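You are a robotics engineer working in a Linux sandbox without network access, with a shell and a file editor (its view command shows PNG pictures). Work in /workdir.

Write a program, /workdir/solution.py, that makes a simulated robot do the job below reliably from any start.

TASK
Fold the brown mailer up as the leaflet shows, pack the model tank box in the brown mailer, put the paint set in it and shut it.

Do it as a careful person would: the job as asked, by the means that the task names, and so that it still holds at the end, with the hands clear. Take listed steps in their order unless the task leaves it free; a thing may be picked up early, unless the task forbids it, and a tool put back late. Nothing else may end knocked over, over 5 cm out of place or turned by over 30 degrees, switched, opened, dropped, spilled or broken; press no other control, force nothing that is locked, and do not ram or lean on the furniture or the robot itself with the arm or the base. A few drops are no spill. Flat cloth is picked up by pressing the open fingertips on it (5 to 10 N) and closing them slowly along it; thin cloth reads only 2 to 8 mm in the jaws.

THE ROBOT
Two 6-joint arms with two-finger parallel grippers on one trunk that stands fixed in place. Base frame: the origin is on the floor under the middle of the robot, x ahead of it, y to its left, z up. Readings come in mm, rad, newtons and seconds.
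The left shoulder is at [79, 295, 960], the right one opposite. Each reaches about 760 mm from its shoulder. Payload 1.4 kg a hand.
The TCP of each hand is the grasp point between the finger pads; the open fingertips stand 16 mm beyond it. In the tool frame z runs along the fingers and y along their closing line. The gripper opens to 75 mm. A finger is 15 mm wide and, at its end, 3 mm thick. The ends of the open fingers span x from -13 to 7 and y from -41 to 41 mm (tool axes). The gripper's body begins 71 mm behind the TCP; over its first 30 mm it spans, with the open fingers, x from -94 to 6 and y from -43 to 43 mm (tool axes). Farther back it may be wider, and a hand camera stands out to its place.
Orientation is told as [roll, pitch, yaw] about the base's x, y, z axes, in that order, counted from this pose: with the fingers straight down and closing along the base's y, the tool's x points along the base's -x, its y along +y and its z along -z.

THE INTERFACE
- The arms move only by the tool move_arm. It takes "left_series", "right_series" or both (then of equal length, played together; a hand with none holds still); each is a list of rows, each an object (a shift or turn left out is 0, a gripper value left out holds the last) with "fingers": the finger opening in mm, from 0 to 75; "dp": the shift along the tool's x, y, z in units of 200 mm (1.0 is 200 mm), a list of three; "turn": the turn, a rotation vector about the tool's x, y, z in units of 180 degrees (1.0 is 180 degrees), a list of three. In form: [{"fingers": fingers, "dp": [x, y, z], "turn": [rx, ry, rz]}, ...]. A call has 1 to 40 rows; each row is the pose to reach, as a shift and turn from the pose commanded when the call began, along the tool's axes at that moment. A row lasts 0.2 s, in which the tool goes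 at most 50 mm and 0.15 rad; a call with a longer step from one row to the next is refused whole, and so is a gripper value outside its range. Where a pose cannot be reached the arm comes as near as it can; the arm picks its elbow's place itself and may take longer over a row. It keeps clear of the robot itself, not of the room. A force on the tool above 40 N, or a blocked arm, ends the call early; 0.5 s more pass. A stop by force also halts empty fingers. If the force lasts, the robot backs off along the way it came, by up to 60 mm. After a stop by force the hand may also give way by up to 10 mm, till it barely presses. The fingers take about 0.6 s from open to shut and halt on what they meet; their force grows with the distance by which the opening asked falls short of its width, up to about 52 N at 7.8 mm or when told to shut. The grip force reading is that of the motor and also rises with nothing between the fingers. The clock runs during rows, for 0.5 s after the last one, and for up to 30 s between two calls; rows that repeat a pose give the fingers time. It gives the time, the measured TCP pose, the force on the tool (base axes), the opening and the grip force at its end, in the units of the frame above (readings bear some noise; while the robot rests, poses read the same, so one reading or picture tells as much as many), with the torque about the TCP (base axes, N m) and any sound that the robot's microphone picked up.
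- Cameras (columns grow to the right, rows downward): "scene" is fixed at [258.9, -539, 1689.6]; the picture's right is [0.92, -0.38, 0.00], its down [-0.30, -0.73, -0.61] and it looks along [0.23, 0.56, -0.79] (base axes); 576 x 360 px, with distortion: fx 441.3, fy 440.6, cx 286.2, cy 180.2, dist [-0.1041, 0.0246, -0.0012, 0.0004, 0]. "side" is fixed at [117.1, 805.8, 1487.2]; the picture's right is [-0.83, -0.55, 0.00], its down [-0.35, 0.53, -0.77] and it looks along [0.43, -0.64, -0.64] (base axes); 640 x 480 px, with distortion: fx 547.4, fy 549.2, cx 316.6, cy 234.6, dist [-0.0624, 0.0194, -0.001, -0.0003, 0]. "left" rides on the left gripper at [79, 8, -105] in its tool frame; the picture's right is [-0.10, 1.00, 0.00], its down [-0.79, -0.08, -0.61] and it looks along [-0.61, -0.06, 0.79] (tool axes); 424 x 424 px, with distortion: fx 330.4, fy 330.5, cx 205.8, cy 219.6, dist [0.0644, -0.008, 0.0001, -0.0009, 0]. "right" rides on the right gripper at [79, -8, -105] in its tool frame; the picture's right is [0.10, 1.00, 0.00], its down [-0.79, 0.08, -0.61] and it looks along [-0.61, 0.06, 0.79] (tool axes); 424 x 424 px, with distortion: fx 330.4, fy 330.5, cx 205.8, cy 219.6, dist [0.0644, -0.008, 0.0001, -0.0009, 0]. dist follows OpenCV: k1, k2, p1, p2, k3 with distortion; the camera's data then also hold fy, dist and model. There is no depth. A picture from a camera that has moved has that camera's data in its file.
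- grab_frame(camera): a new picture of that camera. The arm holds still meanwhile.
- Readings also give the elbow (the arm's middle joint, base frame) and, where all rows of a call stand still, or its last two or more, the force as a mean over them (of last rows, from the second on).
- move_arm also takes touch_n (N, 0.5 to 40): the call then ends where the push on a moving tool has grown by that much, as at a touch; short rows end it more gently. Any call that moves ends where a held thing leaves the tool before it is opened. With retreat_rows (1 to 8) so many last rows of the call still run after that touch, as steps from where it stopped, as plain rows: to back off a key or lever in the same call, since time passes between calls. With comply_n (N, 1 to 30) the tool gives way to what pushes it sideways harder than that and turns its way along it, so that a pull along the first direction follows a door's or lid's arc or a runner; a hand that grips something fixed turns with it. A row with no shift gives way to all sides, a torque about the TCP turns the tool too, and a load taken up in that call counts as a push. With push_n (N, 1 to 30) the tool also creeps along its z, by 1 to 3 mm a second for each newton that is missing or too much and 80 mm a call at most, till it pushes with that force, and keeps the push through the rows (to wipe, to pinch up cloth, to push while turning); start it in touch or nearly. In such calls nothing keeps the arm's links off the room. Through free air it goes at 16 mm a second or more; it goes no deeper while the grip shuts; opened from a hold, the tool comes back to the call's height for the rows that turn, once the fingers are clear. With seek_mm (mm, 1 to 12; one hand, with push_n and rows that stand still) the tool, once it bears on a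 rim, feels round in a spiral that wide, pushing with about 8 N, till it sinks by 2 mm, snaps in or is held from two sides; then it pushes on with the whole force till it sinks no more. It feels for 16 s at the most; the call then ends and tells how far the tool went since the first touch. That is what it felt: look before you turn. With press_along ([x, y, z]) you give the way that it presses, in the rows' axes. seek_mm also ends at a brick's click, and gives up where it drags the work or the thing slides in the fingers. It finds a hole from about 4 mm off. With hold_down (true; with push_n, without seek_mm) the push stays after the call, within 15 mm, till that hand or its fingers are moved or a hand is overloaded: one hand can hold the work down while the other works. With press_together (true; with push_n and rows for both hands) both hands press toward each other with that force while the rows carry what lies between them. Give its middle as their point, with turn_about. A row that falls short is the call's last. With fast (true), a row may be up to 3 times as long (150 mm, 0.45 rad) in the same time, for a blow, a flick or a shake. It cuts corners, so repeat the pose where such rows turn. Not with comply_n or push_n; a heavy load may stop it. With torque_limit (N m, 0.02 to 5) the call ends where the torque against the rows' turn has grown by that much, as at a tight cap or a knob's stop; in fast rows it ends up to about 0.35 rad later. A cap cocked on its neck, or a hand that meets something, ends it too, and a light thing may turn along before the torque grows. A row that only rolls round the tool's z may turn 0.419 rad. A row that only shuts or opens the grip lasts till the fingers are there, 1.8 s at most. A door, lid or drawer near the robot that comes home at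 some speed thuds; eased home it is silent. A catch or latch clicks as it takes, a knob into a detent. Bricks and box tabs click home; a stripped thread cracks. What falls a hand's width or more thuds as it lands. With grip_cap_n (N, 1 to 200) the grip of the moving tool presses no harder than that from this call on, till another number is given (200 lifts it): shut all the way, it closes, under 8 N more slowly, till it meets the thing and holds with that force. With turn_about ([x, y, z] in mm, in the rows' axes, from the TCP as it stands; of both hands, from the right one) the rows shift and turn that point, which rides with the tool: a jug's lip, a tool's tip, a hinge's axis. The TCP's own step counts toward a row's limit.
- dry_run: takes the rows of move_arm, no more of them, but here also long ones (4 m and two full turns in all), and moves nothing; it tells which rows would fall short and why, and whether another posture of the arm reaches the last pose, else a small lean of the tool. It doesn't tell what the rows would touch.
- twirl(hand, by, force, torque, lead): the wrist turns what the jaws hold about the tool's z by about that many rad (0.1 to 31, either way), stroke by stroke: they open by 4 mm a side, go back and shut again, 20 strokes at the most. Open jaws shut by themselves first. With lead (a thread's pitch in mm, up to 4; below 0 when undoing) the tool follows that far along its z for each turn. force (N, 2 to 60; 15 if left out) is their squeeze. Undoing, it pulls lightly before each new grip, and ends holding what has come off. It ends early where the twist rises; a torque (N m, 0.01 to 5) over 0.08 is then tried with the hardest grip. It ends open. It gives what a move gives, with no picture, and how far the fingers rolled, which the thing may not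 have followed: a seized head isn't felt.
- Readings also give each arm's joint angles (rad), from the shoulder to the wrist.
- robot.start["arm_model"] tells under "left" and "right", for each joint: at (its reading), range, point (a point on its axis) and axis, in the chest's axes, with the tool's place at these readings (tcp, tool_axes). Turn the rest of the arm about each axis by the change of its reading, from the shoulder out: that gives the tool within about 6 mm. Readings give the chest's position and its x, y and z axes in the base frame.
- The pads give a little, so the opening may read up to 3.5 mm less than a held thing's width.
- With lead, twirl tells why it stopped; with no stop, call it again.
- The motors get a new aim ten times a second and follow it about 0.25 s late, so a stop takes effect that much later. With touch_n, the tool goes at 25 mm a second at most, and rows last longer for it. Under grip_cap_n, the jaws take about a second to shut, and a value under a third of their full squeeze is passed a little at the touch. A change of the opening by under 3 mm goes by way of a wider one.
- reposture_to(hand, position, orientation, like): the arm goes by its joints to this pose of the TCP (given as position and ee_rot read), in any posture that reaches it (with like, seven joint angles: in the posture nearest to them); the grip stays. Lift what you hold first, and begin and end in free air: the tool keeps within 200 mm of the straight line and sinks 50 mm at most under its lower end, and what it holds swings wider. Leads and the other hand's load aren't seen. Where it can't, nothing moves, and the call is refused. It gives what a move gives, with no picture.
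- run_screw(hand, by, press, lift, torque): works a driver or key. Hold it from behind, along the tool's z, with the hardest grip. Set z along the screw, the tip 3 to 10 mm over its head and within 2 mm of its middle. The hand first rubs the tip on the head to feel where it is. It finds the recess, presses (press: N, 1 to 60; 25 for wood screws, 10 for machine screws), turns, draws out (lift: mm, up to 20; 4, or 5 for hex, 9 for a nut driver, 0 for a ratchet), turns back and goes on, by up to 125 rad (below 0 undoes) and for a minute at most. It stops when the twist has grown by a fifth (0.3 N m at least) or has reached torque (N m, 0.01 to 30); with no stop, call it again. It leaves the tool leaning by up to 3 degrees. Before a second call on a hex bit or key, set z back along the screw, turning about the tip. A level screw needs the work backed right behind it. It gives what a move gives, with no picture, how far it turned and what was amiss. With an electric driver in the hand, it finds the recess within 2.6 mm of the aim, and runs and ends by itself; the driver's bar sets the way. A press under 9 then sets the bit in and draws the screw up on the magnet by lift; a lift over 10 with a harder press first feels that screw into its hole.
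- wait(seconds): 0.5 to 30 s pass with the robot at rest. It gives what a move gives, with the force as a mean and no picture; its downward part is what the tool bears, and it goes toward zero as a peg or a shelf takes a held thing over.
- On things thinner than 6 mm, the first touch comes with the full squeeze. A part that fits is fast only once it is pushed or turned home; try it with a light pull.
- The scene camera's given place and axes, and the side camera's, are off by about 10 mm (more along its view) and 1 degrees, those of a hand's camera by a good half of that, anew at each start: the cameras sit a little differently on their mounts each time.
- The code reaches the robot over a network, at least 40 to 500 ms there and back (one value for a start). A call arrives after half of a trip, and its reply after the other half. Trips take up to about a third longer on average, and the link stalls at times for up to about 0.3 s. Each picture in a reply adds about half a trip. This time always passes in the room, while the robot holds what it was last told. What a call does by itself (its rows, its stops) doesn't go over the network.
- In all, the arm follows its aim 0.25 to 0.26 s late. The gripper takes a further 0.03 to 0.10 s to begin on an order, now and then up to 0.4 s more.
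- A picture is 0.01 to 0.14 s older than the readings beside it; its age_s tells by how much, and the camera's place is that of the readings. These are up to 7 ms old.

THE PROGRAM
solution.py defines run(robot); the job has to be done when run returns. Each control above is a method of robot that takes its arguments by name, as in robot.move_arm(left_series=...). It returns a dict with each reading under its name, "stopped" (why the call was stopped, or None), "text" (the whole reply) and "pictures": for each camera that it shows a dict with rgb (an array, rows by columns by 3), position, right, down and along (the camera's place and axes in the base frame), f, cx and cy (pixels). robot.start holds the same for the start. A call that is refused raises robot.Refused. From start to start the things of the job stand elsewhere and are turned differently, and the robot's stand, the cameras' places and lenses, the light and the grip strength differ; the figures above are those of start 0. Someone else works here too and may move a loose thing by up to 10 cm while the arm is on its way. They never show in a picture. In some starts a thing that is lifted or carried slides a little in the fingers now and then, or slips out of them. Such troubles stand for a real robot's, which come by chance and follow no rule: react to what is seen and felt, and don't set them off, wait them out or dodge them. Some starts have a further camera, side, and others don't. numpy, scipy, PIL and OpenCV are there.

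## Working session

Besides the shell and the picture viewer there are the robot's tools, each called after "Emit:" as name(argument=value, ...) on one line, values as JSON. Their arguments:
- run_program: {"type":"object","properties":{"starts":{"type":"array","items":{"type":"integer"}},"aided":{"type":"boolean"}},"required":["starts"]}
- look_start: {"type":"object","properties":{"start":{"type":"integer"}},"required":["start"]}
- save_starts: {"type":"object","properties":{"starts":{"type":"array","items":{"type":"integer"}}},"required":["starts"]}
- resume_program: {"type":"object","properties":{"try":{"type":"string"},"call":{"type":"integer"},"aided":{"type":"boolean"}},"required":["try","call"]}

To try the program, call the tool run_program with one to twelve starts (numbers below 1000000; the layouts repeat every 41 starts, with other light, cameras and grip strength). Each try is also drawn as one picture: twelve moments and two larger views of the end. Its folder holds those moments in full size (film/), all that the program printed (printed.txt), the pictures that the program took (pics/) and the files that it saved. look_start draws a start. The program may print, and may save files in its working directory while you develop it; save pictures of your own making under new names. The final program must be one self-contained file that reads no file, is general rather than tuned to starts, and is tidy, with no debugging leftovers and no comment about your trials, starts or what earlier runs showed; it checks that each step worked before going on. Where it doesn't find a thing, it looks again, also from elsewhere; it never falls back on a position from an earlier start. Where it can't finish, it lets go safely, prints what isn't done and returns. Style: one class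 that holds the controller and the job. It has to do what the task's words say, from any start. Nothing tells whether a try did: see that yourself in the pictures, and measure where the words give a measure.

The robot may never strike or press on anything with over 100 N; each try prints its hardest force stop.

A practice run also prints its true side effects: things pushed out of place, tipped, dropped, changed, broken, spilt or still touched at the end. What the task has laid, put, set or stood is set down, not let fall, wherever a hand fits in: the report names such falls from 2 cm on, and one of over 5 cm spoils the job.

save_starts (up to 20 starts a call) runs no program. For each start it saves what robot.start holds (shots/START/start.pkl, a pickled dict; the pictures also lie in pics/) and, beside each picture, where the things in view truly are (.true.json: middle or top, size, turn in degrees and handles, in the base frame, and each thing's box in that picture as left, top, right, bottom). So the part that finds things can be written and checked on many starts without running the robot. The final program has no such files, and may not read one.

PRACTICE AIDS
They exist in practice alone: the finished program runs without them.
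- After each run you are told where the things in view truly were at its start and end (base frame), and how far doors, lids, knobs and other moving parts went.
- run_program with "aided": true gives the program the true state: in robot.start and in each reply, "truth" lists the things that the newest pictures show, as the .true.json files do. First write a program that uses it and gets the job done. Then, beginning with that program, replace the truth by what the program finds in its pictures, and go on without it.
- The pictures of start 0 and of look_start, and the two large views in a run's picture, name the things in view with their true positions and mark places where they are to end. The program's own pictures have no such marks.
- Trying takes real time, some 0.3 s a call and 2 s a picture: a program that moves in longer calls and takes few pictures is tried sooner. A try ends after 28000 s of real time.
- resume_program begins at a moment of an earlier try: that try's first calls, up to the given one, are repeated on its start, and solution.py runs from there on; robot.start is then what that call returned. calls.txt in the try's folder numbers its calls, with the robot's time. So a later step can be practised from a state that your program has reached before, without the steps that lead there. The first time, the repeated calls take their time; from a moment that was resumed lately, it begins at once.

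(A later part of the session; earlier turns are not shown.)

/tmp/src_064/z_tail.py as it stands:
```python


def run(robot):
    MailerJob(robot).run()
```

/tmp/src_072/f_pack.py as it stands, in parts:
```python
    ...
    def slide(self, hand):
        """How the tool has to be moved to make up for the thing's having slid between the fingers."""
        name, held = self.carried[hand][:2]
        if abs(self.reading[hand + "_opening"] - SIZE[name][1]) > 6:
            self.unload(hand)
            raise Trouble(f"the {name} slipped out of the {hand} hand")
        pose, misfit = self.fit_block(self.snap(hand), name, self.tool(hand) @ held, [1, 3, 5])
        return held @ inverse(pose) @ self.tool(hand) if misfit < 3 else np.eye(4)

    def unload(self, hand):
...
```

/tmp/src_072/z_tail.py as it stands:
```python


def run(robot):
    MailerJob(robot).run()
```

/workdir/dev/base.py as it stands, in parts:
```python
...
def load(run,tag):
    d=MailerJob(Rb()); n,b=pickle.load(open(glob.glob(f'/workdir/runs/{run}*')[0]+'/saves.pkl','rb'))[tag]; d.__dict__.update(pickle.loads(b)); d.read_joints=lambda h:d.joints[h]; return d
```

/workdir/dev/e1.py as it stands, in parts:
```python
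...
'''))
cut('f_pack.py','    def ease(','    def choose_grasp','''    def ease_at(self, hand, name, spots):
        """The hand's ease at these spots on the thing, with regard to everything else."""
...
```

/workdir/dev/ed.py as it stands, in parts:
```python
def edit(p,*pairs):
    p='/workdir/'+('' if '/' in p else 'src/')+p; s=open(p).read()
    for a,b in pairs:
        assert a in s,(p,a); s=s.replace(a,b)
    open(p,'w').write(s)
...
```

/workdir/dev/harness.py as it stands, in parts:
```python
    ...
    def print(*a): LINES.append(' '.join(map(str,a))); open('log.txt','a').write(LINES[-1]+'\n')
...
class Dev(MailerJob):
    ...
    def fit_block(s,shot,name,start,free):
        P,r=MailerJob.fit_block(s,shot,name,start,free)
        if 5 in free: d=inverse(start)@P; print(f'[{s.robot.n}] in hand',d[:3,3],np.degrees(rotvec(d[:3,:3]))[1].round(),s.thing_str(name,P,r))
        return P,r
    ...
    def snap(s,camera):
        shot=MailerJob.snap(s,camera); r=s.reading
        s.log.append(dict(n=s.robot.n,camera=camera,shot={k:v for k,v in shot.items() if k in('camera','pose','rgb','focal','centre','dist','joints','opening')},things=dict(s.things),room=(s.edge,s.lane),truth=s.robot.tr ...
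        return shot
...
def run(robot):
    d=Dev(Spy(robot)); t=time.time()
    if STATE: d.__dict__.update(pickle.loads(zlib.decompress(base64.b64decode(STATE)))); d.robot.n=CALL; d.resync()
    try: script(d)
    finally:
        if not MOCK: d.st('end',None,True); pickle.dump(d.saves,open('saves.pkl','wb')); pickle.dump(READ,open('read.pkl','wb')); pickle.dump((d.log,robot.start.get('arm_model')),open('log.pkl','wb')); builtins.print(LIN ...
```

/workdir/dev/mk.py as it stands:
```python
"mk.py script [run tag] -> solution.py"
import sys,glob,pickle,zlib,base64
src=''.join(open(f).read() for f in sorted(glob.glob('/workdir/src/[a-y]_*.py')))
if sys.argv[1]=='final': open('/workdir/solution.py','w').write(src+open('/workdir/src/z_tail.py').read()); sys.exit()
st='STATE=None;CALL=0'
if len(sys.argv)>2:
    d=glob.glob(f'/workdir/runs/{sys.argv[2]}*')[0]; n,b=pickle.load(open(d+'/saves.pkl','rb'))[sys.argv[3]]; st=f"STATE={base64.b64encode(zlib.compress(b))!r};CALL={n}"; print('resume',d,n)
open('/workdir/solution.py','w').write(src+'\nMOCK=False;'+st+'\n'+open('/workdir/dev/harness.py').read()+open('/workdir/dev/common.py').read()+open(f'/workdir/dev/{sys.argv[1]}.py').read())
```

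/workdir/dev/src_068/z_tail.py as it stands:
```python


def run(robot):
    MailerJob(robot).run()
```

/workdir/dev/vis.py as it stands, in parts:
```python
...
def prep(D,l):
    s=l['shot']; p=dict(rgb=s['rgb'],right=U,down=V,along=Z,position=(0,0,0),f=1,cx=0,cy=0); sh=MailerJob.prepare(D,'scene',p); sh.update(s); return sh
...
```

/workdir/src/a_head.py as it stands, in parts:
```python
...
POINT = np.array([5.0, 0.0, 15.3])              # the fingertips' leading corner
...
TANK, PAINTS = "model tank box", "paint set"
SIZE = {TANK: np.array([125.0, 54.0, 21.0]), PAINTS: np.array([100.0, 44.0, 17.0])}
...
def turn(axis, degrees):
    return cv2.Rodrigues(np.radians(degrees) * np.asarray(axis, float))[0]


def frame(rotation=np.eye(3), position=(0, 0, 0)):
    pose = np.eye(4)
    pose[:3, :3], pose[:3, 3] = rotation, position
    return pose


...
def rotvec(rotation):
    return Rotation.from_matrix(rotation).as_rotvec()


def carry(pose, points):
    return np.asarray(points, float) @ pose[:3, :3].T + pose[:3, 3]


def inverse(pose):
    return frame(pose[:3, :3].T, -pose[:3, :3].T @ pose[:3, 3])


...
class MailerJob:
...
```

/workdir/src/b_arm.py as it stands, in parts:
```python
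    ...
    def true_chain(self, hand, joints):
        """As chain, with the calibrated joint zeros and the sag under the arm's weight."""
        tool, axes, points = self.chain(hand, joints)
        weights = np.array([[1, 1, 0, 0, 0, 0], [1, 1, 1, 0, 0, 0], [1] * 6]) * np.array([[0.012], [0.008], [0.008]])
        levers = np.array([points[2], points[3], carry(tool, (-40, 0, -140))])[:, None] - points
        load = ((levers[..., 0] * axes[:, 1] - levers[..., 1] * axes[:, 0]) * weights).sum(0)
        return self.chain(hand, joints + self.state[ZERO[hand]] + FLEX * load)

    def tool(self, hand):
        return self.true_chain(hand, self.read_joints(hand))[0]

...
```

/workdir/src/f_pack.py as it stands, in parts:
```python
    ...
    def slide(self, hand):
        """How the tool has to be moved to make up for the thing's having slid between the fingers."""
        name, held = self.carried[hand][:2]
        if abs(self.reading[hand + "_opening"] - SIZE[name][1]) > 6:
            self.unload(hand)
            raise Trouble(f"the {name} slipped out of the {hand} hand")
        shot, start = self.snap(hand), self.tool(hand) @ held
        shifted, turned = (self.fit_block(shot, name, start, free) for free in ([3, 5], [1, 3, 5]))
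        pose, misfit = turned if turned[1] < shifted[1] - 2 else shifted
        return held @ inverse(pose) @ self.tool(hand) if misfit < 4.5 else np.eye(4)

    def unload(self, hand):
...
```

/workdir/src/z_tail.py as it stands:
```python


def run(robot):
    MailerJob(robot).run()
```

```bash
cd /workdir; python dev/mk.py t1; cat > /tmp/ih.py <<'E'
import sys; sys.path.insert(0,'/workdir/dev'); from vis import *
for d in sorted(glob.glob('/workdir/runs/072*')):
    L,am=pickle.load(open(d+'/log.pkl','rb')); rb=Rb(); rb.start=dict(Rb.start,arm_model=am); D=MailerJob(rb)
    seen=set()
    for l in L:
        if 'slide' not in l['where']: continue
        name=TANK if l['camera']=='left' else PAINTS
        t=[x for x in l['truth'] if x['name']==name][0]
        if t['tilt']>2 or (name,t['centre'][2]>815) in seen: continue
        seen.add((name,t['centre'][2]>815))
        D.state=l['state'].copy(); sh=prep(D,l); T=D.true_chain(l['camera'],l['read'][l['camera']])[0]
        P=frame(turn(Z,t['yaw']),np.add(t['centre'],(*l['bias'],0))-SIZE[name]*Z/2); o=f"{d[-3:]} {name[:5]} "
        q=carry(inverse(P),carry(T,POINT)); P=P@frame(position=(0,q[1],0))
        for pert in ((0,0,0),(12,0,0),(0,8,0),(0,0,20),(0,0,-20)):
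            start=P@frame(turn(V,pert[2]),(pert[0],0,pert[1]))
            a,b=(D.fit_block(sh,name,start,f) for f in([3,5],[1,3,5])); r=b if b[1]<a[1]-2 else a; e=inverse(P)@r[0]
            o+=f"| {a[1]:.1f}/{b[1]:.1f} {e[0,3]:3.0f},{e[2,3]:3.0f},{np.degrees(rotvec(e[:3,:3]))[1]:3.0f} "
        print(o)
E
python /tmp/ih.py
```

```text
124 model | 0.7/0.7  -6, -3,  0 | 0.6/0.6  -6, -3,  0 | 0.7/0.7  -6, -3,  0 | 5.0/0.7  -7, -4,  1 | 2.2/1.7 -12,-30,-20 
124 model | 0.4/0.2  -3, -3,  0 | 0.4/0.2  -3, -3,  0 | 0.4/0.2  -3, -3,  0 | 5.4/0.2  -3, -2, -1 | 2.2/1.5  -8,-28,-20 
124 paint | 0.4/0.3   1, -4,  0 | 0.4/0.3   1, -4,  0 | 0.4/0.3   1, -4,  0 | 2.0/2.0  -1, -6, 20 | 4.2/0.3   0, -3,  1 
124 paint | 1.1/1.2   0,  1,  0 | 1.2/1.3   0,  1,  0 | 1.1/1.1   0,  1,  0 | 2.2/1.8  -3, -4, 20 | 4.6/1.2  -1,  1,  2 
125 model | 2.0/2.2 -11, -5,  0 | 1.9/2.1 -11, -6,  0 | 1.9/2.1 -11, -5,  0 | 5.8/2.2 -12, -6,  1 | 2.2/2.8 -19,-36,-20 
125 model | 0.9/0.9  -5, -1,  0 | 1.0/0.9  -5, -3,  0 | 0.9/0.9  -5, -1,  0 | 5.8/0.9  -5, -1, -0 | 1.7/2.0 -14,-33,-20 
125 paint | 2.8/1.4  -1,  2,  0 | 3.1/1.5  -1,  2,  0 | 2.8/1.3  -1,  2,  0 | 2.5/2.5   6, -4, 20 | 7.7/1.4   1, -4,  8 
126 model | 3.6/3.4  -1,  1,  0 | 3.4/3.2  -1,  1,  0 | 3.5/3.3  -1,  1,  0 | 7.4/3.4  -2, -1, -2 | 3.5/3.3  -2,-14,-20 
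126 model | 3.4/3.2  -2,  2,  0 | 3.2/3.0  -2,  2,  0 | 3.3/3.0  -2,  2,  0 | 7.3/3.2  -4, -1, -3 | 3.6/3.1  -2,-11,-20 
126 paint | 2.0/1.7  -1, -2,  0 | 2.2/1.8  -1, -2,  0 | 1.9/1.6  -1, -2,  0 | 2.2/1.9  -1, -8, 20 | 5.8/1.7  -0, -4,  3 
126 paint | 0.4/0.4  -1, -1,  0 | 0.4/0.4  -1, -1,  0 | 0.4/0.3  -1, -1,  0 | 2.4/2.2  -1, -5, 20 | 5.1/0.4  -1, -1, -1 
127 model | 0.7/0.8   2, -1,  0 | 0.8/0.8   2, -1,  0 | 0.7/0.7   2, -1,  0 | 3.0/2.1   9,-28, 20 | 5.5/0.8   2, -1,  0 
127 model | 0.9/0.9   3, -1,  0 | 1.0/1.0   3, -1,  0 | 0.9/0.9   3, -1,  0 | 2.8/2.2  10,-29, 20 | 5.7/0.9   2, -1,  1 
127 paint | 1.0/0.9  10, -4,  0 | 1.0/1.0  10, -4,  0 | 0.9/0.9  10, -4,  0 | 1.6/1.7  14,-17, 20 | 5.1/0.9   9, -3,  0 
127 paint | 2.2/2.1   4, -2,  0 | 2.3/2.2   4, -2,  0 | 2.1/2.0   4, -2,  0 | 2.4/2.3   3, -6, 20 | 5.8/2.1   4, -2,  1 
130 model | 0.7/0.7   8, -3,  0 | 0.7/0.7   8, -3,  0 | 0.6/0.7   8, -3,  0 | 2.1/1.9  13,-28, 20 | 6.0/0.7   8, -3, -0 
130 model | 0.6/0.4   4, -2,  0 | 0.7/0.4   4, -2,  0 | 0.6/0.4   4, -2,  0 | 2.3/1.9   9,-25, 20 | 6.4/0.4   4, -2,  1 
130 paint | 2.5/2.1 -16,  5,  0 | 2.7/2.6 -16,  5,  0 | 2.5/2.3 -16,  5,  0 | 2.1/2.0  -4, -3, 20 | 8.2/2.2 -11, -2,  7 
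131 model | 1.0/0.9  -5, -1,  0 | 0.8/0.8  -6, -3,  0 | 1.0/0.8  -5, -1,  0 | 4.6/0.9  -7, -3,  2 | 1.8/1.8 -18,-37,-20 
131 model | 1.5/1.3  -3,  2,  0 | 1.2/1.2  -4, -1,  0 | 1.5/1.3  -3,  2,  0 | 4.3/1.3  -4, -1,  3 | 2.5/2.2  -9,-27,-20 
131 paint | 2.1/2.3  16,  7,  0 | 1.9/2.1  16,  7,  0 | 2.0/2.3  16,  7,  0 | 8.8/2.3   4, -3, -7 | 2.1/2.1   1, -3,-20 
132 model | 1.5/1.6   0,  2,  0 | 1.5/1.5  -1, -0,  0 | 1.5/1.6   0,  2,  0 | 5.7/1.6   1,  3, -2 | 3.2/2.4  -4,-21,-20 
132 model | 1.2/1.4   1,  3,  0 | 1.1/1.2   1,  3,  0 | 1.2/1.3   1,  3,  0 | 5.7/1.4  -0,  1, -1 | 3.1/2.1  -5,-22,-20 
132 paint | 1.5/1.4   6,  4,  0 | 1.4/1.2   6,  4,  0 | 1.5/1.3   6,  4,  0 | 6.8/1.4   4,  1, -2 | 1.9/1.8  -4, -5,-20 
132 paint | 1.0/0.9  -1,  0,  0 | 1.2/0.9   1,  1,  0 | 1.0/1.0  -1,  0,  0 | 6.3/1.0  -2, -0, -1 | 1.9/1.9  -7, -5,-20 
133 model | 1.0/1.0   7, -4,  0 | 1.1/1.1   7, -4,  0 | 1.0/1.0   7, -4,  0 | 3.1/2.4   7,-23, 20 | 6.3/1.0   7, -4, -1 
133 model | 0.7/0.7   4, -3,  0 | 0.8/0.8   4, -3,  0 | 0.7/0.7   4, -3,  0 | 3.1/2.1   4,-21, 20 | 6.6/0.7   4, -3,  0 
133 paint | 1.6/1.8  -2,-11,  0 | 1.5/1.7  -2,-11,  0 | 1.6/1.7  -2,-10,  0 | 5.3/1.8  -1, -9,  1 | 2.2/2.3 -14,-11,-20 
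133 paint | 2.8/2.5  -4, -5,  0 | 2.6/2.4  -4, -5,  0 | 2.7/2.5  -4, -5,  0 | 6.0/2.5  -4, -5, -2 | 2.5/2.5  -2, -6,-20 
135 model | 1.1/1.0   3, -0,  0 | 1.1/1.1   3, -0,  0 | 1.0/1.0   3, -0,  0 | 2.3/2.2  15,-36, 20 | 4.9/1.0   4, -1, -1 
135 model | 1.6/1.6   2, -2,  0 | 1.7/1.7   2, -2,  0 | 1.5/1.5   2, -2,  0 | 2.7/2.4   9,-29, 20 | 5.5/1.6   1, -0,  1 
135 paint | 2.5/2.2   9, -3,  0 | 2.7/2.4   9, -3,  0 | 2.5/2.2   9, -3,  0 | 1.7/1.6   6, -8, 20 | 5.8/2.2   8, -3,  2 
135 paint | 0.6/0.7   1,  1,  0 | 0.8/0.8   1,  1,  0 | 0.7/0.7   1,  1,  0 | 1.8/1.8   3, -4, 20 | 5.6/0.7   1,  1,  0 
138 model | 3.2/3.0   6,  1,  0 | 3.4/3.2   6,  1,  0 | 3.0/2.9   6,  1,  0 | 4.3/3.6   2, -7, 20 | 8.0/3.0   6,  0,  2 
138 model | 3.4/3.4  -1,  7,  0 | 3.6/3.6  -1,  7,  0 | 3.3/3.3  -1,  7,  0 | 4.5/4.1  -1, -7, 20 | 9.0/3.4   2,  1,  3 
138 paint | 3.4/1.2 -14,-14,-10 | 3.1/1.1  -9, -5,  0 | 3.3/1.2 -14,-14,-10 | 9.1/1.2 -14,-14,-10 | 2.6/2.6 -34,-12,-20 
139 model | 1.0/1.0   6, -0,  0 | 1.1/1.1   6, -0,  0 | 1.0/1.0   6, -0,  0 | 1.7/2.2  17,-33, 20 | 5.1/1.0   7, -1, -1 
139 model | 1.6/1.3   2,  1,  0 | 1.7/1.3   2,  1,  0 | 1.5/1.2   2,  1,  0 | 2.0/2.0  16,-38, 20 | 4.4/1.3   4, -2, -3 
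139 paint | 2.2/1.3  12,  4,  0 | 2.0/1.2  12,  4,  0 | 2.1/1.3  12,  4,  0 | 9.4/1.3   4, -4, -7 | 2.3/2.3   2, -4,-20 
142 model | 5.5/4.9  -1, -3,  0 | 5.2/4.5  -1, -3,  0 | 5.4/4.6  -1, -3,  0 | 8.1/4.8  -1, -5, -3 | 3.8/2.9  -1,-23,-20 
142 model | 5.3/1.7   1,-10,-13 | 5.0/1.6   1,-10,-13 | 5.1/1.7   1,-10,-13 | 9.0/1.7   1,-10,-13 | 2.5/1.8  -4,-22,-20 
142 paint | 0.8/0.5   1, -1,  0 | 0.8/0.6   1, -1,  0 | 0.7/0.5   1, -1,  0 | 2.1/1.9  -2, -4, 20 | 5.2/0.5   0, -1,  1 
142 paint | 1.4/1.4  -2,  2,  0 | 1.6/1.5  -2,  2,  0 | 1.4/1.4  -2,  2,  0 | 2.3/2.1  -3, -3, 20 | 5.8/1.4  -3,  2,  3 
```

```bash
cd /workdir; python - <<'E'
import sys; sys.path.insert(0,'/workdir/dev'); from ed import *
edit('f_pack.py',('''        shot, start = self.snap(hand), self.tool(hand) @ held
        shifted, turned = (self.fit_block(shot, name, start, free) for free in ([3, 5], [1, 3, 5]))
        pose, misfit = turned if turned[1] < shifted[1] - 2 else shifted
        return held @ inverse(pose) @ self.tool(hand) if misfit < 4.5 else np.eye(4)
''','''        pose, misfit = self.fit_block(self.snap(hand), name, self.tool(hand) @ held, [1, 3, 5])
        return held @ inverse(pose) @ self.tool(hand) if misfit < 3.8 else np.eye(4)
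'''))
E
cat > dev/t1.py <<'E'
WATCH.update(shut_lid=(9,'right'))
def script(d): d.run()
E
python dev/mk.py t1; python dev/all.py 0 5 13 14 18 21 23 26 29 36 38 39 | cut -c1-330
```

```text
0 (451,-37,-124) e280 pulls1 rake_thing r room-2
5 (470,-118,-70) e230 pulls1 hold_down l room-0; press_back l room-0
13 (471,-92,-74) e330 pulls0 hold_down l room2; press_back l room2
14 (458,8,-67) e330 pulls3 rake_thing r room-2
18 (483,-31,14) e230 pulls2 rake_thing r room-2
21 (466,30,14) e230 pulls2 
23 (367,-165,-83) e230 pulls1 
26 (336,17,-71) e180 pulls2 roll_side l room6
29 (502,38,67) e330 pulls2 rake_thing r room-2
36 (421,-121,-85) e280 pulls0 
38 (396,11,150) e180 pulls3 
39 (486,66,-101) e280 pulls2 hold_down l room6; press_back l room6; rake_thing r room-2
```

```bash
cd /workdir; ls runs | tail -3; tail -3 solution.py; grep -c "misfit < 3.8" solution.py
```

```text
075_start124
076_start124
077_start138
CFG=eval(os.environ.get('CFG','(359,-21,-83,180,(369,354,121),(631,-86,11))'))
WATCH.update(shut_lid=(9,'right'))
def script(d): d.run()
1
```

Emit:
run_program(starts=[164,169,177,178,182,185,187,190,193,200,202,203], aided=true)

```text
start 164: the program ran to its end; ended at 827 s after 477 calls; force stops 1, the hardest at 40 N; side effects: none; picture: runs/078_start164/film.png
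truly, at the start (base frame, mm): brown mailer middle [451.0, -37.0, 751.0], turned -124.0 degrees; model tank box middle [397.0, 373.0, 760.0], turned -110.0 degrees; brown mailer inside top [454.0, -39.0, 753.0], turned -124.0 degrees; paint set middle [744.0, -78.0, 758.0], turned 180.0 degrees; brown mailer right front ear middle [324.0, -80.0, 751.0], turned to -0.0 degrees (shut 90.0, open 0.0); brown mailer right wall top middle [365.0, -163.0, 751.0], turned to -0.0 degrees (shut 90.0, open 0.0); brown mailer right inner wall middle [347.0, -190.0, 751.0], turned to -0.0 degrees (shut 90.0, open 0.0); brown mailer right outer wall middle [384.0, -135.0, 751.0], turned to -0.0 degrees (shut 90.0, open 0.0); brown mailer right back ear middle [457.0, -171.0, 751.0], turned to 0.0 degrees (shut 90.0, open 0.0); brown mailer front wall middle [384.0, 9.0, 751.0], turned to 0.0 degrees (shut 90.0, open 0.0); brown mailer left front ear middle [445.0, 98.0, 751.0], turned to -0.0 degrees (shut 90.0, open 0.0); brown mailer back wall middle [519.0, -83.0, 751.0], turned to -0.0 degrees (shut 90.0, open 0.0); brown mailer right lid wing middle [530.0, -210.0, 751.0], turned to 0.0 degrees (shut 90.0, open 0.0); brown mailer left outer wall middle [518.0, 62.0, 751.0], turned to -0.0 degrees (shut 90.0, open 0.0); brown mailer left wall top middle [537.0, 90.0, 751.0], turned to -0.0 degrees (shut 90.0, open 0.0); brown mailer lid middle [585.0, -128.0, 751.0], turned to -0.0 degrees (shut 90.0, open 0.0)
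truly, at the end (base frame, mm): brown mailer middle [380.0, -38.0, 751.0], turned -133.0 degrees; model tank box middle [383.0, -37.0, 763.0], turned 47.0 degrees; brown mailer inside top [383.0, -41.0, 753.0], turned -133.0 degrees; paint set middle [664.0, -106.0, 758.0], turned 175.0 degrees; brown mailer right lid wing middle [360.0, -155.0, 862.0], turned to 1.6 degrees (shut 90.0, open 0.0); brown mailer right wall top middle [322.0, -100.0, 813.0], turned to 85.2 degrees (shut 90.0, open 0.0); brown mailer right back ear middle [346.0, -123.0, 783.0], turned to 89.4 degrees (shut 90.0, open 0.0); brown mailer right outer wall middle [320.0, -103.0, 782.0], turned to 89.5 degrees (shut 90.0, open 0.0); brown mailer tuck flap middle [435.0, -89.0, 938.0], turned to -0.3 degrees (shut 90.0, open 0.0); brown mailer right inner wall middle [325.0, -98.0, 783.0], turned to 94.1 degrees (shut 90.0, open 0.0); brown mailer lid middle [428.0, -82.0, 862.0], turned to -0.3 degrees (shut 90.0, open 0.0); brown mailer right front ear middle [301.0, -81.0, 780.0], turned to 89.4 degrees (shut 90.0, open 0.0); brown mailer back wall middle [420.0, -76.0, 782.0], turned to 83.0 degrees (shut 90.0, open 0.0); brown mailer left front ear middle [417.0, 44.0, 780.0], turned to 89.4 degrees (shut 90.0, open 0.0); brown mailer left wall top middle [438.0, 24.0, 813.0], turned to 87.6 degrees (shut 90.0, open 0.0); brown mailer front wall middle [342.0, -3.0, 782.0], turned to 90.2 degrees (shut 90.0, open 0.0)
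truly, parts that move: brown mailer right front ear turns from 90 (shut) to 0 (open) degrees: -0 at the start, -0 to 166.5 on the way, 89.4 at the end; brown mailer right wall top turns from 90 (shut) to 0 (open) degrees: -0 at the start, -0 to 87.1 on the way, 85.2 at the end; brown mailer right inner wall turns from 90 (shut) to 0 (open) degrees: -0 at the start, -0.1 to 111.5 on the way, 94.1 at the end; brown mailer right outer wall turns from 90 (shut) to 0 (open) degrees: -0 at the start, -0 to 90.4 on the way, 89.5 at the end; brown mailer right back ear turns from 90 (shut) to 0 (open) degrees: 0 at the start, -33.5 to 172 on the way, 89.4 at the end; brown mailer front wall turns from 90 (shut) to 0 (open) degrees: 0 at the start, 0 to 129.8 on the way, 90.2 at the end; brown mailer left front ear turns from 90 (shut) to 0 (open) degrees: -0 at the start, -1.2 to 165.7 on the way, 89.4 at the end; brown mailer back wall turns from 90 (shut) to 0 (open) degrees: -0 at the start, -0.3 to 151.2 on the way, 83 at the end
Not done: pack the paint set; fold the left wing; fold the right wing; shut the lid. troubles 5

start 169: the program ran to its end; ended at 910 s after 500 calls; force stops 0; side effects: model tank box was let fall 5 cm into its place; picture: runs/078_start169/film.png
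truly, at the start (base frame, mm): brown mailer middle [470.0, -118.0, 751.0], turned -70.0 degrees; model tank box middle [468.0, 260.0, 760.0], turned -98.0 degrees; brown mailer inside top [474.0, -116.0, 753.0], turned -70.0 degrees; paint set middle [662.0, -249.0, 758.0], turned 88.0 degrees; brown mailer left inner wall middle [407.0, 57.0, 751.0], turned to -0.0 degrees (shut 90.0, open 0.0); brown mailer left wall top middle [418.0, 26.0, 751.0], turned to -0.0 degrees (shut 90.0, open 0.0); brown mailer left front ear middle [358.0, -44.0, 751.0], turned to -0.0 degrees (shut 90.0, open 0.0); brown mailer left outer wall middle [430.0, -6.0, 751.0], turned to -0.0 degrees (shut 90.0, open 0.0); brown mailer left back ear middle [510.0, 11.0, 751.0], turned to 0.0 degrees (shut 90.0, open 0.0); brown mailer front wall middle [393.0, -145.0, 751.0], turned to 0.0 degrees (shut 90.0, open 0.0); brown mailer left lid wing middle [589.0, 31.0, 751.0], turned to 0.0 degrees (shut 90.0, open 0.0); brown mailer back wall middle [548.0, -90.0, 751.0], turned to -0.0 degrees (shut 90.0, open 0.0); brown mailer right front ear middle [431.0, -246.0, 751.0], turned to -0.0 degrees (shut 90.0, open 0.0); brown mailer lid middle [623.0, -62.0, 751.0], turned to -0.0 degrees (shut 90.0, open 0.0); brown mailer right inner wall middle [533.0, -292.0, 751.0], turned to -0.0 degrees (shut 90.0, open 0.0); mailer leaflet middle [674.0, 294.0, 883.0], turned -86.0 degrees
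truly, at the end (base frame, mm): brown mailer middle [388.0, -97.0, 751.0], turned -100.0 degrees; model tank box middle [390.0, -98.0, 763.0], turned 80.0 degrees; brown mailer inside top [392.0, -97.0, 753.0], turned -100.0 degrees; paint set middle [390.0, -100.0, 782.0], turned -100.0 degrees; brown mailer right wall top middle [373.0, -181.0, 813.0], turned to 84.5 degrees (shut 90.0, open 0.0); brown mailer right front ear middle [344.0, -176.0, 781.0], turned to 89.4 degrees (shut 90.0, open 0.0); brown mailer right outer wall middle [373.0, -184.0, 782.0], turned to 89.6 degrees (shut 90.0, open 0.0); brown mailer right lid wing middle [375.0, -172.0, 790.0], turned to 90.7 degrees (shut 90.0, open 0.0); brown mailer right inner wall middle [374.0, -177.0, 783.0], turned to 94.8 degrees (shut 90.0, open 0.0); brown mailer right back ear middle [401.0, -185.0, 780.0], turned to 89.5 degrees (shut 90.0, open 0.0); brown mailer lid middle [388.0, -97.0, 812.0], turned to 89.1 degrees (shut 90.0, open 0.0); brown mailer tuck flap middle [339.0, -88.0, 785.0], turned to 90.5 degrees (shut 90.0, open 0.0); brown mailer front wall middle [336.0, -88.0, 782.0], turned to 89.0 degrees (shut 90.0, open 0.0); brown mailer back wall middle [438.0, -105.0, 782.0], turned to 91.2 degrees (shut 90.0, open 0.0); brown mailer left wall top middle [402.0, -13.0, 813.0], turned to 85.6 degrees (shut 90.0, open 0.0); brown mailer left lid wing middle [401.0, -21.0, 790.0], turned to 91.3 degrees (shut 90.0, open 0.0)
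truly, parts that move: brown mailer left inner wall turns from 90 (shut) to 0 (open) degrees: -0 at the start, -0 to 111.9 on the way, 93.7 at the end; brown mailer left wall top turns from 90 (shut) to 0 (open) degrees: -0 at the start, -0.4 to 93.7 on the way, 85.6 at the end; brown mailer left front ear turns from 90 (shut) to 0 (open) degrees: -0 at the start, -1.1 to 166.9 on the way, 89.4 at the end; brown mailer left outer wall turns from 90 (shut) to 0 (open) degrees: -0 at the start, -0 to 90.4 on the way, 89.6 at the end; brown mailer left back ear turns from 90 (shut) to 0 (open) degrees: 0 at the start, -33 to 172 on the way, 89.5 at the end; brown mailer front wall turns from 90 (shut) to 0 (open) degrees: 0 at the start, 0 to 129.9 on the way, 89 at the end; brown mailer left lid wing turns from 90 (shut) to 0 (open) degrees: 0 at the start, 0 to 172 on the way, 91.3 at the end; brown mailer back wall turns from 90 (shut) to 0 (open) degrees: -0 at the start, -0.2 to 151 on the way, 91.2 at the end
The mailer is folded, packed and shut. troubles 0

start 177: the program ran to its end; ended at 1048 s after 638 calls; force stops 0; side effects: none; picture: runs/078_start177/film.png
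truly, at the start (base frame, mm): brown mailer middle [471.0, -92.0, 751.0], turned -74.0 degrees; model tank box middle [521.0, 225.0, 760.0], turned -25.0 degrees; brown mailer inside top [475.0, -91.0, 753.0], turned -74.0 degrees; paint set middle [644.0, -257.0, 758.0], turned 29.0 degrees; brown mailer right front ear middle [424.0, -218.0, 751.0], turned to -0.0 degrees (shut 90.0, open 0.0); brown mailer right inner wall middle [524.0, -271.0, 751.0], turned to -0.0 degrees (shut 90.0, open 0.0); brown mailer right wall top middle [514.0, -239.0, 751.0], turned to -0.0 degrees (shut 90.0, open 0.0); brown mailer right outer wall middle [505.0, -206.0, 751.0], turned to -0.0 degrees (shut 90.0, open 0.0)
truly, at the end (base frame, mm): brown mailer middle [380.0, -90.0, 751.0], turned -100.0 degrees; model tank box middle [381.0, -84.0, 763.0], turned -101.0 degrees; paint set middle [388.0, -91.0, 782.0], turned 83.0 degrees; brown mailer right wall top middle [365.0, -174.0, 813.0], turned to 84.4 degrees (shut 90.0, open 0.0); brown mailer right front ear middle [336.0, -168.0, 781.0], turned to 89.4 degrees (shut 90.0, open 0.0); brown mailer right outer wall middle [364.0, -177.0, 782.0], turned to 89.6 degrees (shut 90.0, open 0.0); brown mailer right inner wall middle [366.0, -170.0, 784.0], turned to 94.9 degrees (shut 90.0, open 0.0); brown mailer right lid wing middle [368.0, -165.0, 788.0], turned to 91.0 degrees (shut 90.0, open 0.0); brown mailer lid middle [380.0, -90.0, 810.0], turned to 91.4 degrees (shut 90.0, open 0.0); brown mailer front wall middle [329.0, -80.0, 782.0], turned to 89.1 degrees (shut 90.0, open 0.0); brown mailer tuck flap middle [332.0, -81.0, 781.0], turned to 88.2 degrees (shut 90.0, open 0.0); brown mailer back wall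 middle [430.0, -99.0, 782.0], turned to 91.2 degrees (shut 90.0, open 0.0); brown mailer left wall top middle [395.0, -6.0, 813.0], turned to 86.0 degrees (shut 90.0, open 0.0); brown mailer left lid wing middle [395.0, -14.0, 788.0], turned to 90.7 degrees (shut 90.0, open 0.0); brown mailer left inner wall middle [395.0, -10.0, 783.0], turned to 93.3 degrees (shut 90.0, open 0.0); brown mailer left outer wall middle [396.0, -3.0, 782.0], turned to 89.6 degrees (shut 90.0, open 0.0)
truly, parts that move: brown mailer right front ear turns from 90 (shut) to 0 (open) degrees: -0 at the start, -0 to 168.1 on the way, 89.4 at the end; brown mailer right inner wall turns from 90 (shut) to 0 (open) degrees: -0 at the start, -0 to 112.6 on the way, 94.9 at the end; brown mailer right wall top turns from 90 (shut) to 0 (open) degrees: -0 at the start, -0 to 88.6 on the way, 84.4 at the end; brown mailer right outer wall turns from 90 (shut) to 0 (open) degrees: -0 at the start, -0 to 90.3 on the way, 89.6 at the end; brown mailer front wall turns from 90 (shut) to 0 (open) degrees: 0 at the start, 0 to 130.9 on the way, 89.1 at the end; brown mailer left inner wall turns from 90 (shut) to 0 (open) degrees: -0 at the start, -0 to 111.6 on the way, 93.3 at the end; brown mailer left wall top turns from 90 (shut) to 0 (open) degrees: -0 at the start, -0.4 to 90.9 on the way, 86 at the end; brown mailer left front ear turns from 90 (shut) to 0 (open) degrees: -0 at the start, -2.2 to 167.8 on the way, 89.4 at the end
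The mailer is folded, packed and shut. troubles 4

start 178: the program ran to its end; ended at 989 s after 510 calls; force stops 1, the hardest at 40 N; side effects: none; picture: runs/078_start178/film.png
truly, at the start (base frame, mm): brown mailer middle [458.0, 8.0, 751.0], turned -67.0 degrees; model tank box middle [633.0, 314.0, 760.0], turned -71.0 degrees; brown mailer inside top [462.0, 9.0, 753.0], turned -67.0 degrees; paint set middle [773.0, -122.0, 758.0], turned 55.0 degrees; brown mailer right front ear middle [425.0, -122.0, 751.0], turned to -0.0 degrees (shut 90.0, open 0.0); brown mailer left inner wall middle [387.0, 179.0, 751.0], turned to -0.0 degrees (shut 90.0, open 0.0); brown mailer right inner wall middle [529.0, -164.0, 751.0], turned to -0.0 degrees (shut 90.0, open 0.0); brown mailer left wall top middle [399.0, 149.0, 751.0], turned to -0.0 degrees (shut 90.0, open 0.0); brown mailer right wall top middle [517.0, -133.0, 751.0], turned to -0.0 degrees (shut 90.0, open 0.0)
truly, at the end (base frame, mm): brown mailer middle [386.0, -7.0, 751.0], turned -96.0 degrees; model tank box middle [394.0, -2.0, 763.0], turned -96.0 degrees; brown mailer inside top [390.0, -7.0, 753.0], turned -96.0 degrees; paint set middle [391.0, -10.0, 782.0], turned 84.0 degrees; brown mailer right wall top middle [377.0, -91.0, 813.0], turned to 85.6 degrees (shut 90.0, open 0.0); brown mailer right front ear middle [347.0, -88.0, 781.0], turned to 89.4 degrees (shut 90.0, open 0.0); brown mailer right outer wall middle [376.0, -95.0, 782.0], turned to 89.6 degrees (shut 90.0, open 0.0); brown mailer right inner wall middle [377.0, -88.0, 783.0], turned to 93.7 degrees (shut 90.0, open 0.0); brown mailer right lid wing middle [378.0, -82.0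, 790.0], turned to 92.7 degrees (shut 90.0, open 0.0); brown mailer right back ear middle [405.0, -94.0, 780.0], turned to 89.5 degrees (shut 90.0, open 0.0); brown mailer left wall top middle [396.0, 78.0, 813.0], turned to 86.8 degrees (shut 90.0, open 0.0); brown mailer left front ear middle [367.0, 81.0, 781.0], turned to 89.4 degrees (shut 90.0, open 0.0); brown mailer left outer wall middle [396.0, 81.0, 782.0], turned to 89.5 degrees (shut 90.0, open 0.0); brown mailer left inner wall middle [396.0, 74.0, 783.0], turned to 92.5 degrees (shut 90.0, open 0.0); brown mailer left lid wing middle [395.0, 69.0, 790.0], turned to 92.3 degrees (shut 90.0, open 0.0); brown mailer left back ear middle [424.0, 75.0, 780.0], turned to 89.5 degrees (shut 90.0, open 0.0)
truly, parts that move: brown mailer right front ear turns from 90 (shut) to 0 (open) degrees: -0 at the start, -0.5 to 167.5 on the way, 89.4 at the end; brown mailer left inner wall turns from 90 (shut) to 0 (open) degrees: -0 at the start, -0 to 109.8 on the way, 92.5 at the end; brown mailer right inner wall turns from 90 (shut) to 0 (open) degrees: -0 at the start, -0 to 110 on the way, 93.7 at the end; brown mailer left wall top turns from 90 (shut) to 0 (open) degrees: -0 at the start, -0.4 to 98.6 on the way, 86.8 at the end; brown mailer right wall top turns from 90 (shut) to 0 (open) degrees: -0 at the start, -0 to 98.3 on the way, 85.6 at the end; brown mailer left outer wall turns from 90 (shut) to 0 (open) degrees: -0 at the start, -0 to 90.4 on the way, 89.5 at the end; brown mailer left front ear turns from 90 (shut) to 0 (open) degrees: -0 at the start, -1.4 to 168.1 on the way, 89.4 at the end; brown mailer left back ear turns from 90 (shut) to 0 (open) degrees: 0 at the start, -36.2 to 172 on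 the way, 89.5 at the end
The mailer is folded, packed and shut. troubles 0

start 182: the program ran to its end; ended at 909 s after 511 calls; force stops 0; side effects: none; picture: runs/078_start182/film.png
truly, at the start (base frame, mm): brown mailer middle [483.0, -31.0, 751.0], turned 14.0 degrees; model tank box middle [381.0, 296.0, 760.0], turned -120.0 degrees; brown mailer inside top [482.0, -27.0, 753.0], turned 14.0 degrees; paint set middle [682.0, -157.0, 758.0], turned 89.0 degrees; brown mailer left front ear middle [399.0, -135.0, 751.0], turned to -0.0 degrees (shut 90.0, open 0.0); brown mailer tuck flap middle [424.0, 201.0, 751.0], turned to -0.0 degrees (shut 90.0, open 0.0); brown mailer left lid wing middle [347.0, 102.0, 751.0], turned to 0.0 degrees (shut 90.0, open 0.0); brown mailer left wall top middle [335.0, -69.0, 751.0], turned to -0.0 degrees (shut 90.0, open 0.0); brown mailer left inner wall middle [303.0, -77.0, 751.0], turned to -0.0 degrees (shut 90.0, open 0.0); brown mailer lid middle [443.0, 127.0, 751.0], turned to -0.0 degrees (shut 90.0, open 0.0); brown mailer left outer wall middle [368.0, -60.0, 751.0], turned to -0.0 degrees (shut 90.0, open 0.0); brown mailer front wall middle [503.0, -110.0, 751.0], turned to 0.0 degrees (shut 90.0, open 0.0); brown mailer left back ear middle [359.0, 21.0, 751.0], turned to 0.0 degrees (shut 90.0, open 0.0); brown mailer back wall middle [463.0, 49.0, 751.0], turned to -0.0 degrees (shut 90.0, open 0.0); brown mailer right lid wing middle [539.0, 151.0, 751.0], turned to 0.0 degrees (shut 90.0, open 0.0); brown mailer right back ear middle [567.0, 74.0, 751.0], turned to 0.0 degrees (shut 90.0, open 0.0)
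truly, at the end (base frame, mm): brown mailer middle [379.0, -25.0, 751.0], turned -99.0 degrees; model tank box middle [382.0, -22.0, 763.0], turned 80.0 degrees; brown mailer inside top [383.0, -26.0, 753.0], turned -99.0 degrees; paint set middle [382.0, -30.0, 782.0], turned 81.0 degrees; brown mailer right wall top middle [366.0, -109.0, 813.0], turned to 85.2 degrees (shut 90.0, open 0.0); brown mailer right outer wall middle [366.0, -113.0, 782.0], turned to 89.6 degrees (shut 90.0, open 0.0); brown mailer right front ear middle [337.0, -105.0, 781.0], turned to 89.4 degrees (shut 90.0, open 0.0); brown mailer right inner wall middle [367.0, -106.0, 783.0], turned to 94.1 degrees (shut 90.0, open 0.0); brown mailer right lid wing middle [369.0, -101.0, 788.0], turned to 90.9 degrees (shut 90.0, open 0.0); brown mailer right back ear middle [394.0, -114.0, 780.0], turned to 89.5 degrees (shut 90.0, open 0.0); brown mailer left wall top middle [393.0, 59.0, 813.0], turned to 86.4 degrees (shut 90.0, open 0.0); brown mailer left front ear middle [363.0, 64.0, 781.0], turned to 89.4 degrees (shut 90.0, open 0.0); brown mailer left outer wall middle [393.0, 62.0, 782.0], turned to 89.6 degrees (shut 90.0, open 0.0); brown mailer left inner wall middle [392.0, 55.0, 783.0], turned to 92.9 degrees (shut 90.0, open 0.0); brown mailer left lid wing middle [392.0, 50.0, 788.0], turned to 92.4 degrees (shut 90.0, open 0.0); brown mailer left back ear middle [420.0, 55.0, 780.0], turned to 89.5 degrees (shut 90.0, open 0.0)
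truly, parts that move: brown mailer left front ear turns from 90 (shut) to 0 (open) degrees: -0 at the start, -1.1 to 167.4 on the way, 89.4 at the end; brown mailer tuck flap turns from 90 (shut) to 0 (open) degrees: -0 at the start, -0.6 to 134.6 on the way, 88.2 at the end; brown mailer left lid wing turns from 90 (shut) to 0 (open) degrees: 0 at the start, 0 to 172 on the way, 92.4 at the end; brown mailer left wall top turns from 90 (shut) to 0 (open) degrees: -0 at the start, -0.4 to 95.8 on the way, 86.4 at the end; brown mailer left inner wall turns from 90 (shut) to 0 (open) degrees: -0 at the start, -0 to 110.7 on the way, 92.9 at the end; brown mailer lid turns from 90 (shut) to 0 (open) degrees: -0 at the start, -19 to 91.5 on the way, 91.4 at the end; brown mailer left outer wall turns from 90 (shut) to 0 (open) degrees: -0 at the start, -0.1 to 90.4 on the way, 89.6 at the end; brown mailer front wall turns from 90 (shut) to 0 (open) degrees: 0 at the start, 0 to 130.4 on the way, 89 at the end
The mailer is folded, packed and shut. troubles 0

start 185: the program ran to its end; ended at 978 s after 526 calls; force stops 0; side effects: none; picture: runs/078_start185/film.png
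truly, at the start (base frame, mm): brown mailer middle [466.0, 30.0, 751.0], turned 14.0 degrees; model tank box middle [483.0, 345.0, 760.0], turned -40.0 degrees; brown mailer inside top [465.0, 34.0, 753.0], turned 14.0 degrees; paint set middle [528.0, -206.0, 758.0], turned 119.0 degrees; brown mailer tuck flap middle [410.0, 262.0, 751.0], turned to -0.0 degrees (shut 90.0, open 0.0); brown mailer left lid wing middle [331.0, 165.0, 751.0], turned to 0.0 degrees (shut 90.0, open 0.0); brown mailer lid middle [428.0, 188.0, 751.0], turned to -0.0 degrees (shut 90.0, open 0.0); brown mailer left front ear middle [380.0, -74.0, 751.0], turned to -0.0 degrees (shut 90.0, open 0.0); brown mailer right lid wing middle [524.0, 211.0, 751.0], turned to 0.0 degrees (shut 90.0, open 0.0)
truly, at the end (base frame, mm): brown mailer middle [369.0, -19.0, 751.0], turned -100.0 degrees; model tank box middle [374.0, -9.0, 763.0], turned -99.0 degrees; brown mailer inside top [373.0, -19.0, 753.0], turned -100.0 degrees; paint set middle [373.0, -19.0, 782.0], turned -101.0 degrees; brown mailer right wall top middle [355.0, -103.0, 813.0], turned to 86.0 degrees (shut 90.0, open 0.0); brown mailer right outer wall middle [355.0, -106.0, 782.0], turned to 89.6 degrees (shut 90.0, open 0.0); brown mailer right front ear middle [326.0, -98.0, 781.0], turned to 89.4 degrees (shut 90.0, open 0.0); brown mailer right inner wall middle [356.0, -99.0, 783.0], turned to 93.3 degrees (shut 90.0, open 0.0); brown mailer right lid wing middle [357.0, -94.0, 790.0], turned to 92.2 degrees (shut 90.0, open 0.0); brown mailer right back ear middle [383.0, -107.0, 780.0], turned to 89.5 degrees (shut 90.0, open 0.0); brown mailer left wall top middle [384.0, 65.0, 813.0], turned to 87.4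 degrees (shut 90.0, open 0.0); brown mailer left outer wall middle [384.0, 69.0, 782.0], turned to 89.5 degrees (shut 90.0, open 0.0); brown mailer left inner wall middle [383.0, 62.0, 783.0], turned to 91.9 degrees (shut 90.0, open 0.0); brown mailer left lid wing middle [382.0, 57.0, 790.0], turned to 91.5 degrees (shut 90.0, open 0.0); brown mailer left back ear middle [412.0, 61.0, 780.0], turned to 89.5 degrees (shut 90.0, open 0.0); brown mailer lid middle [370.0, -19.0, 813.0], turned to 88.7 degrees (shut 90.0, open 0.0)
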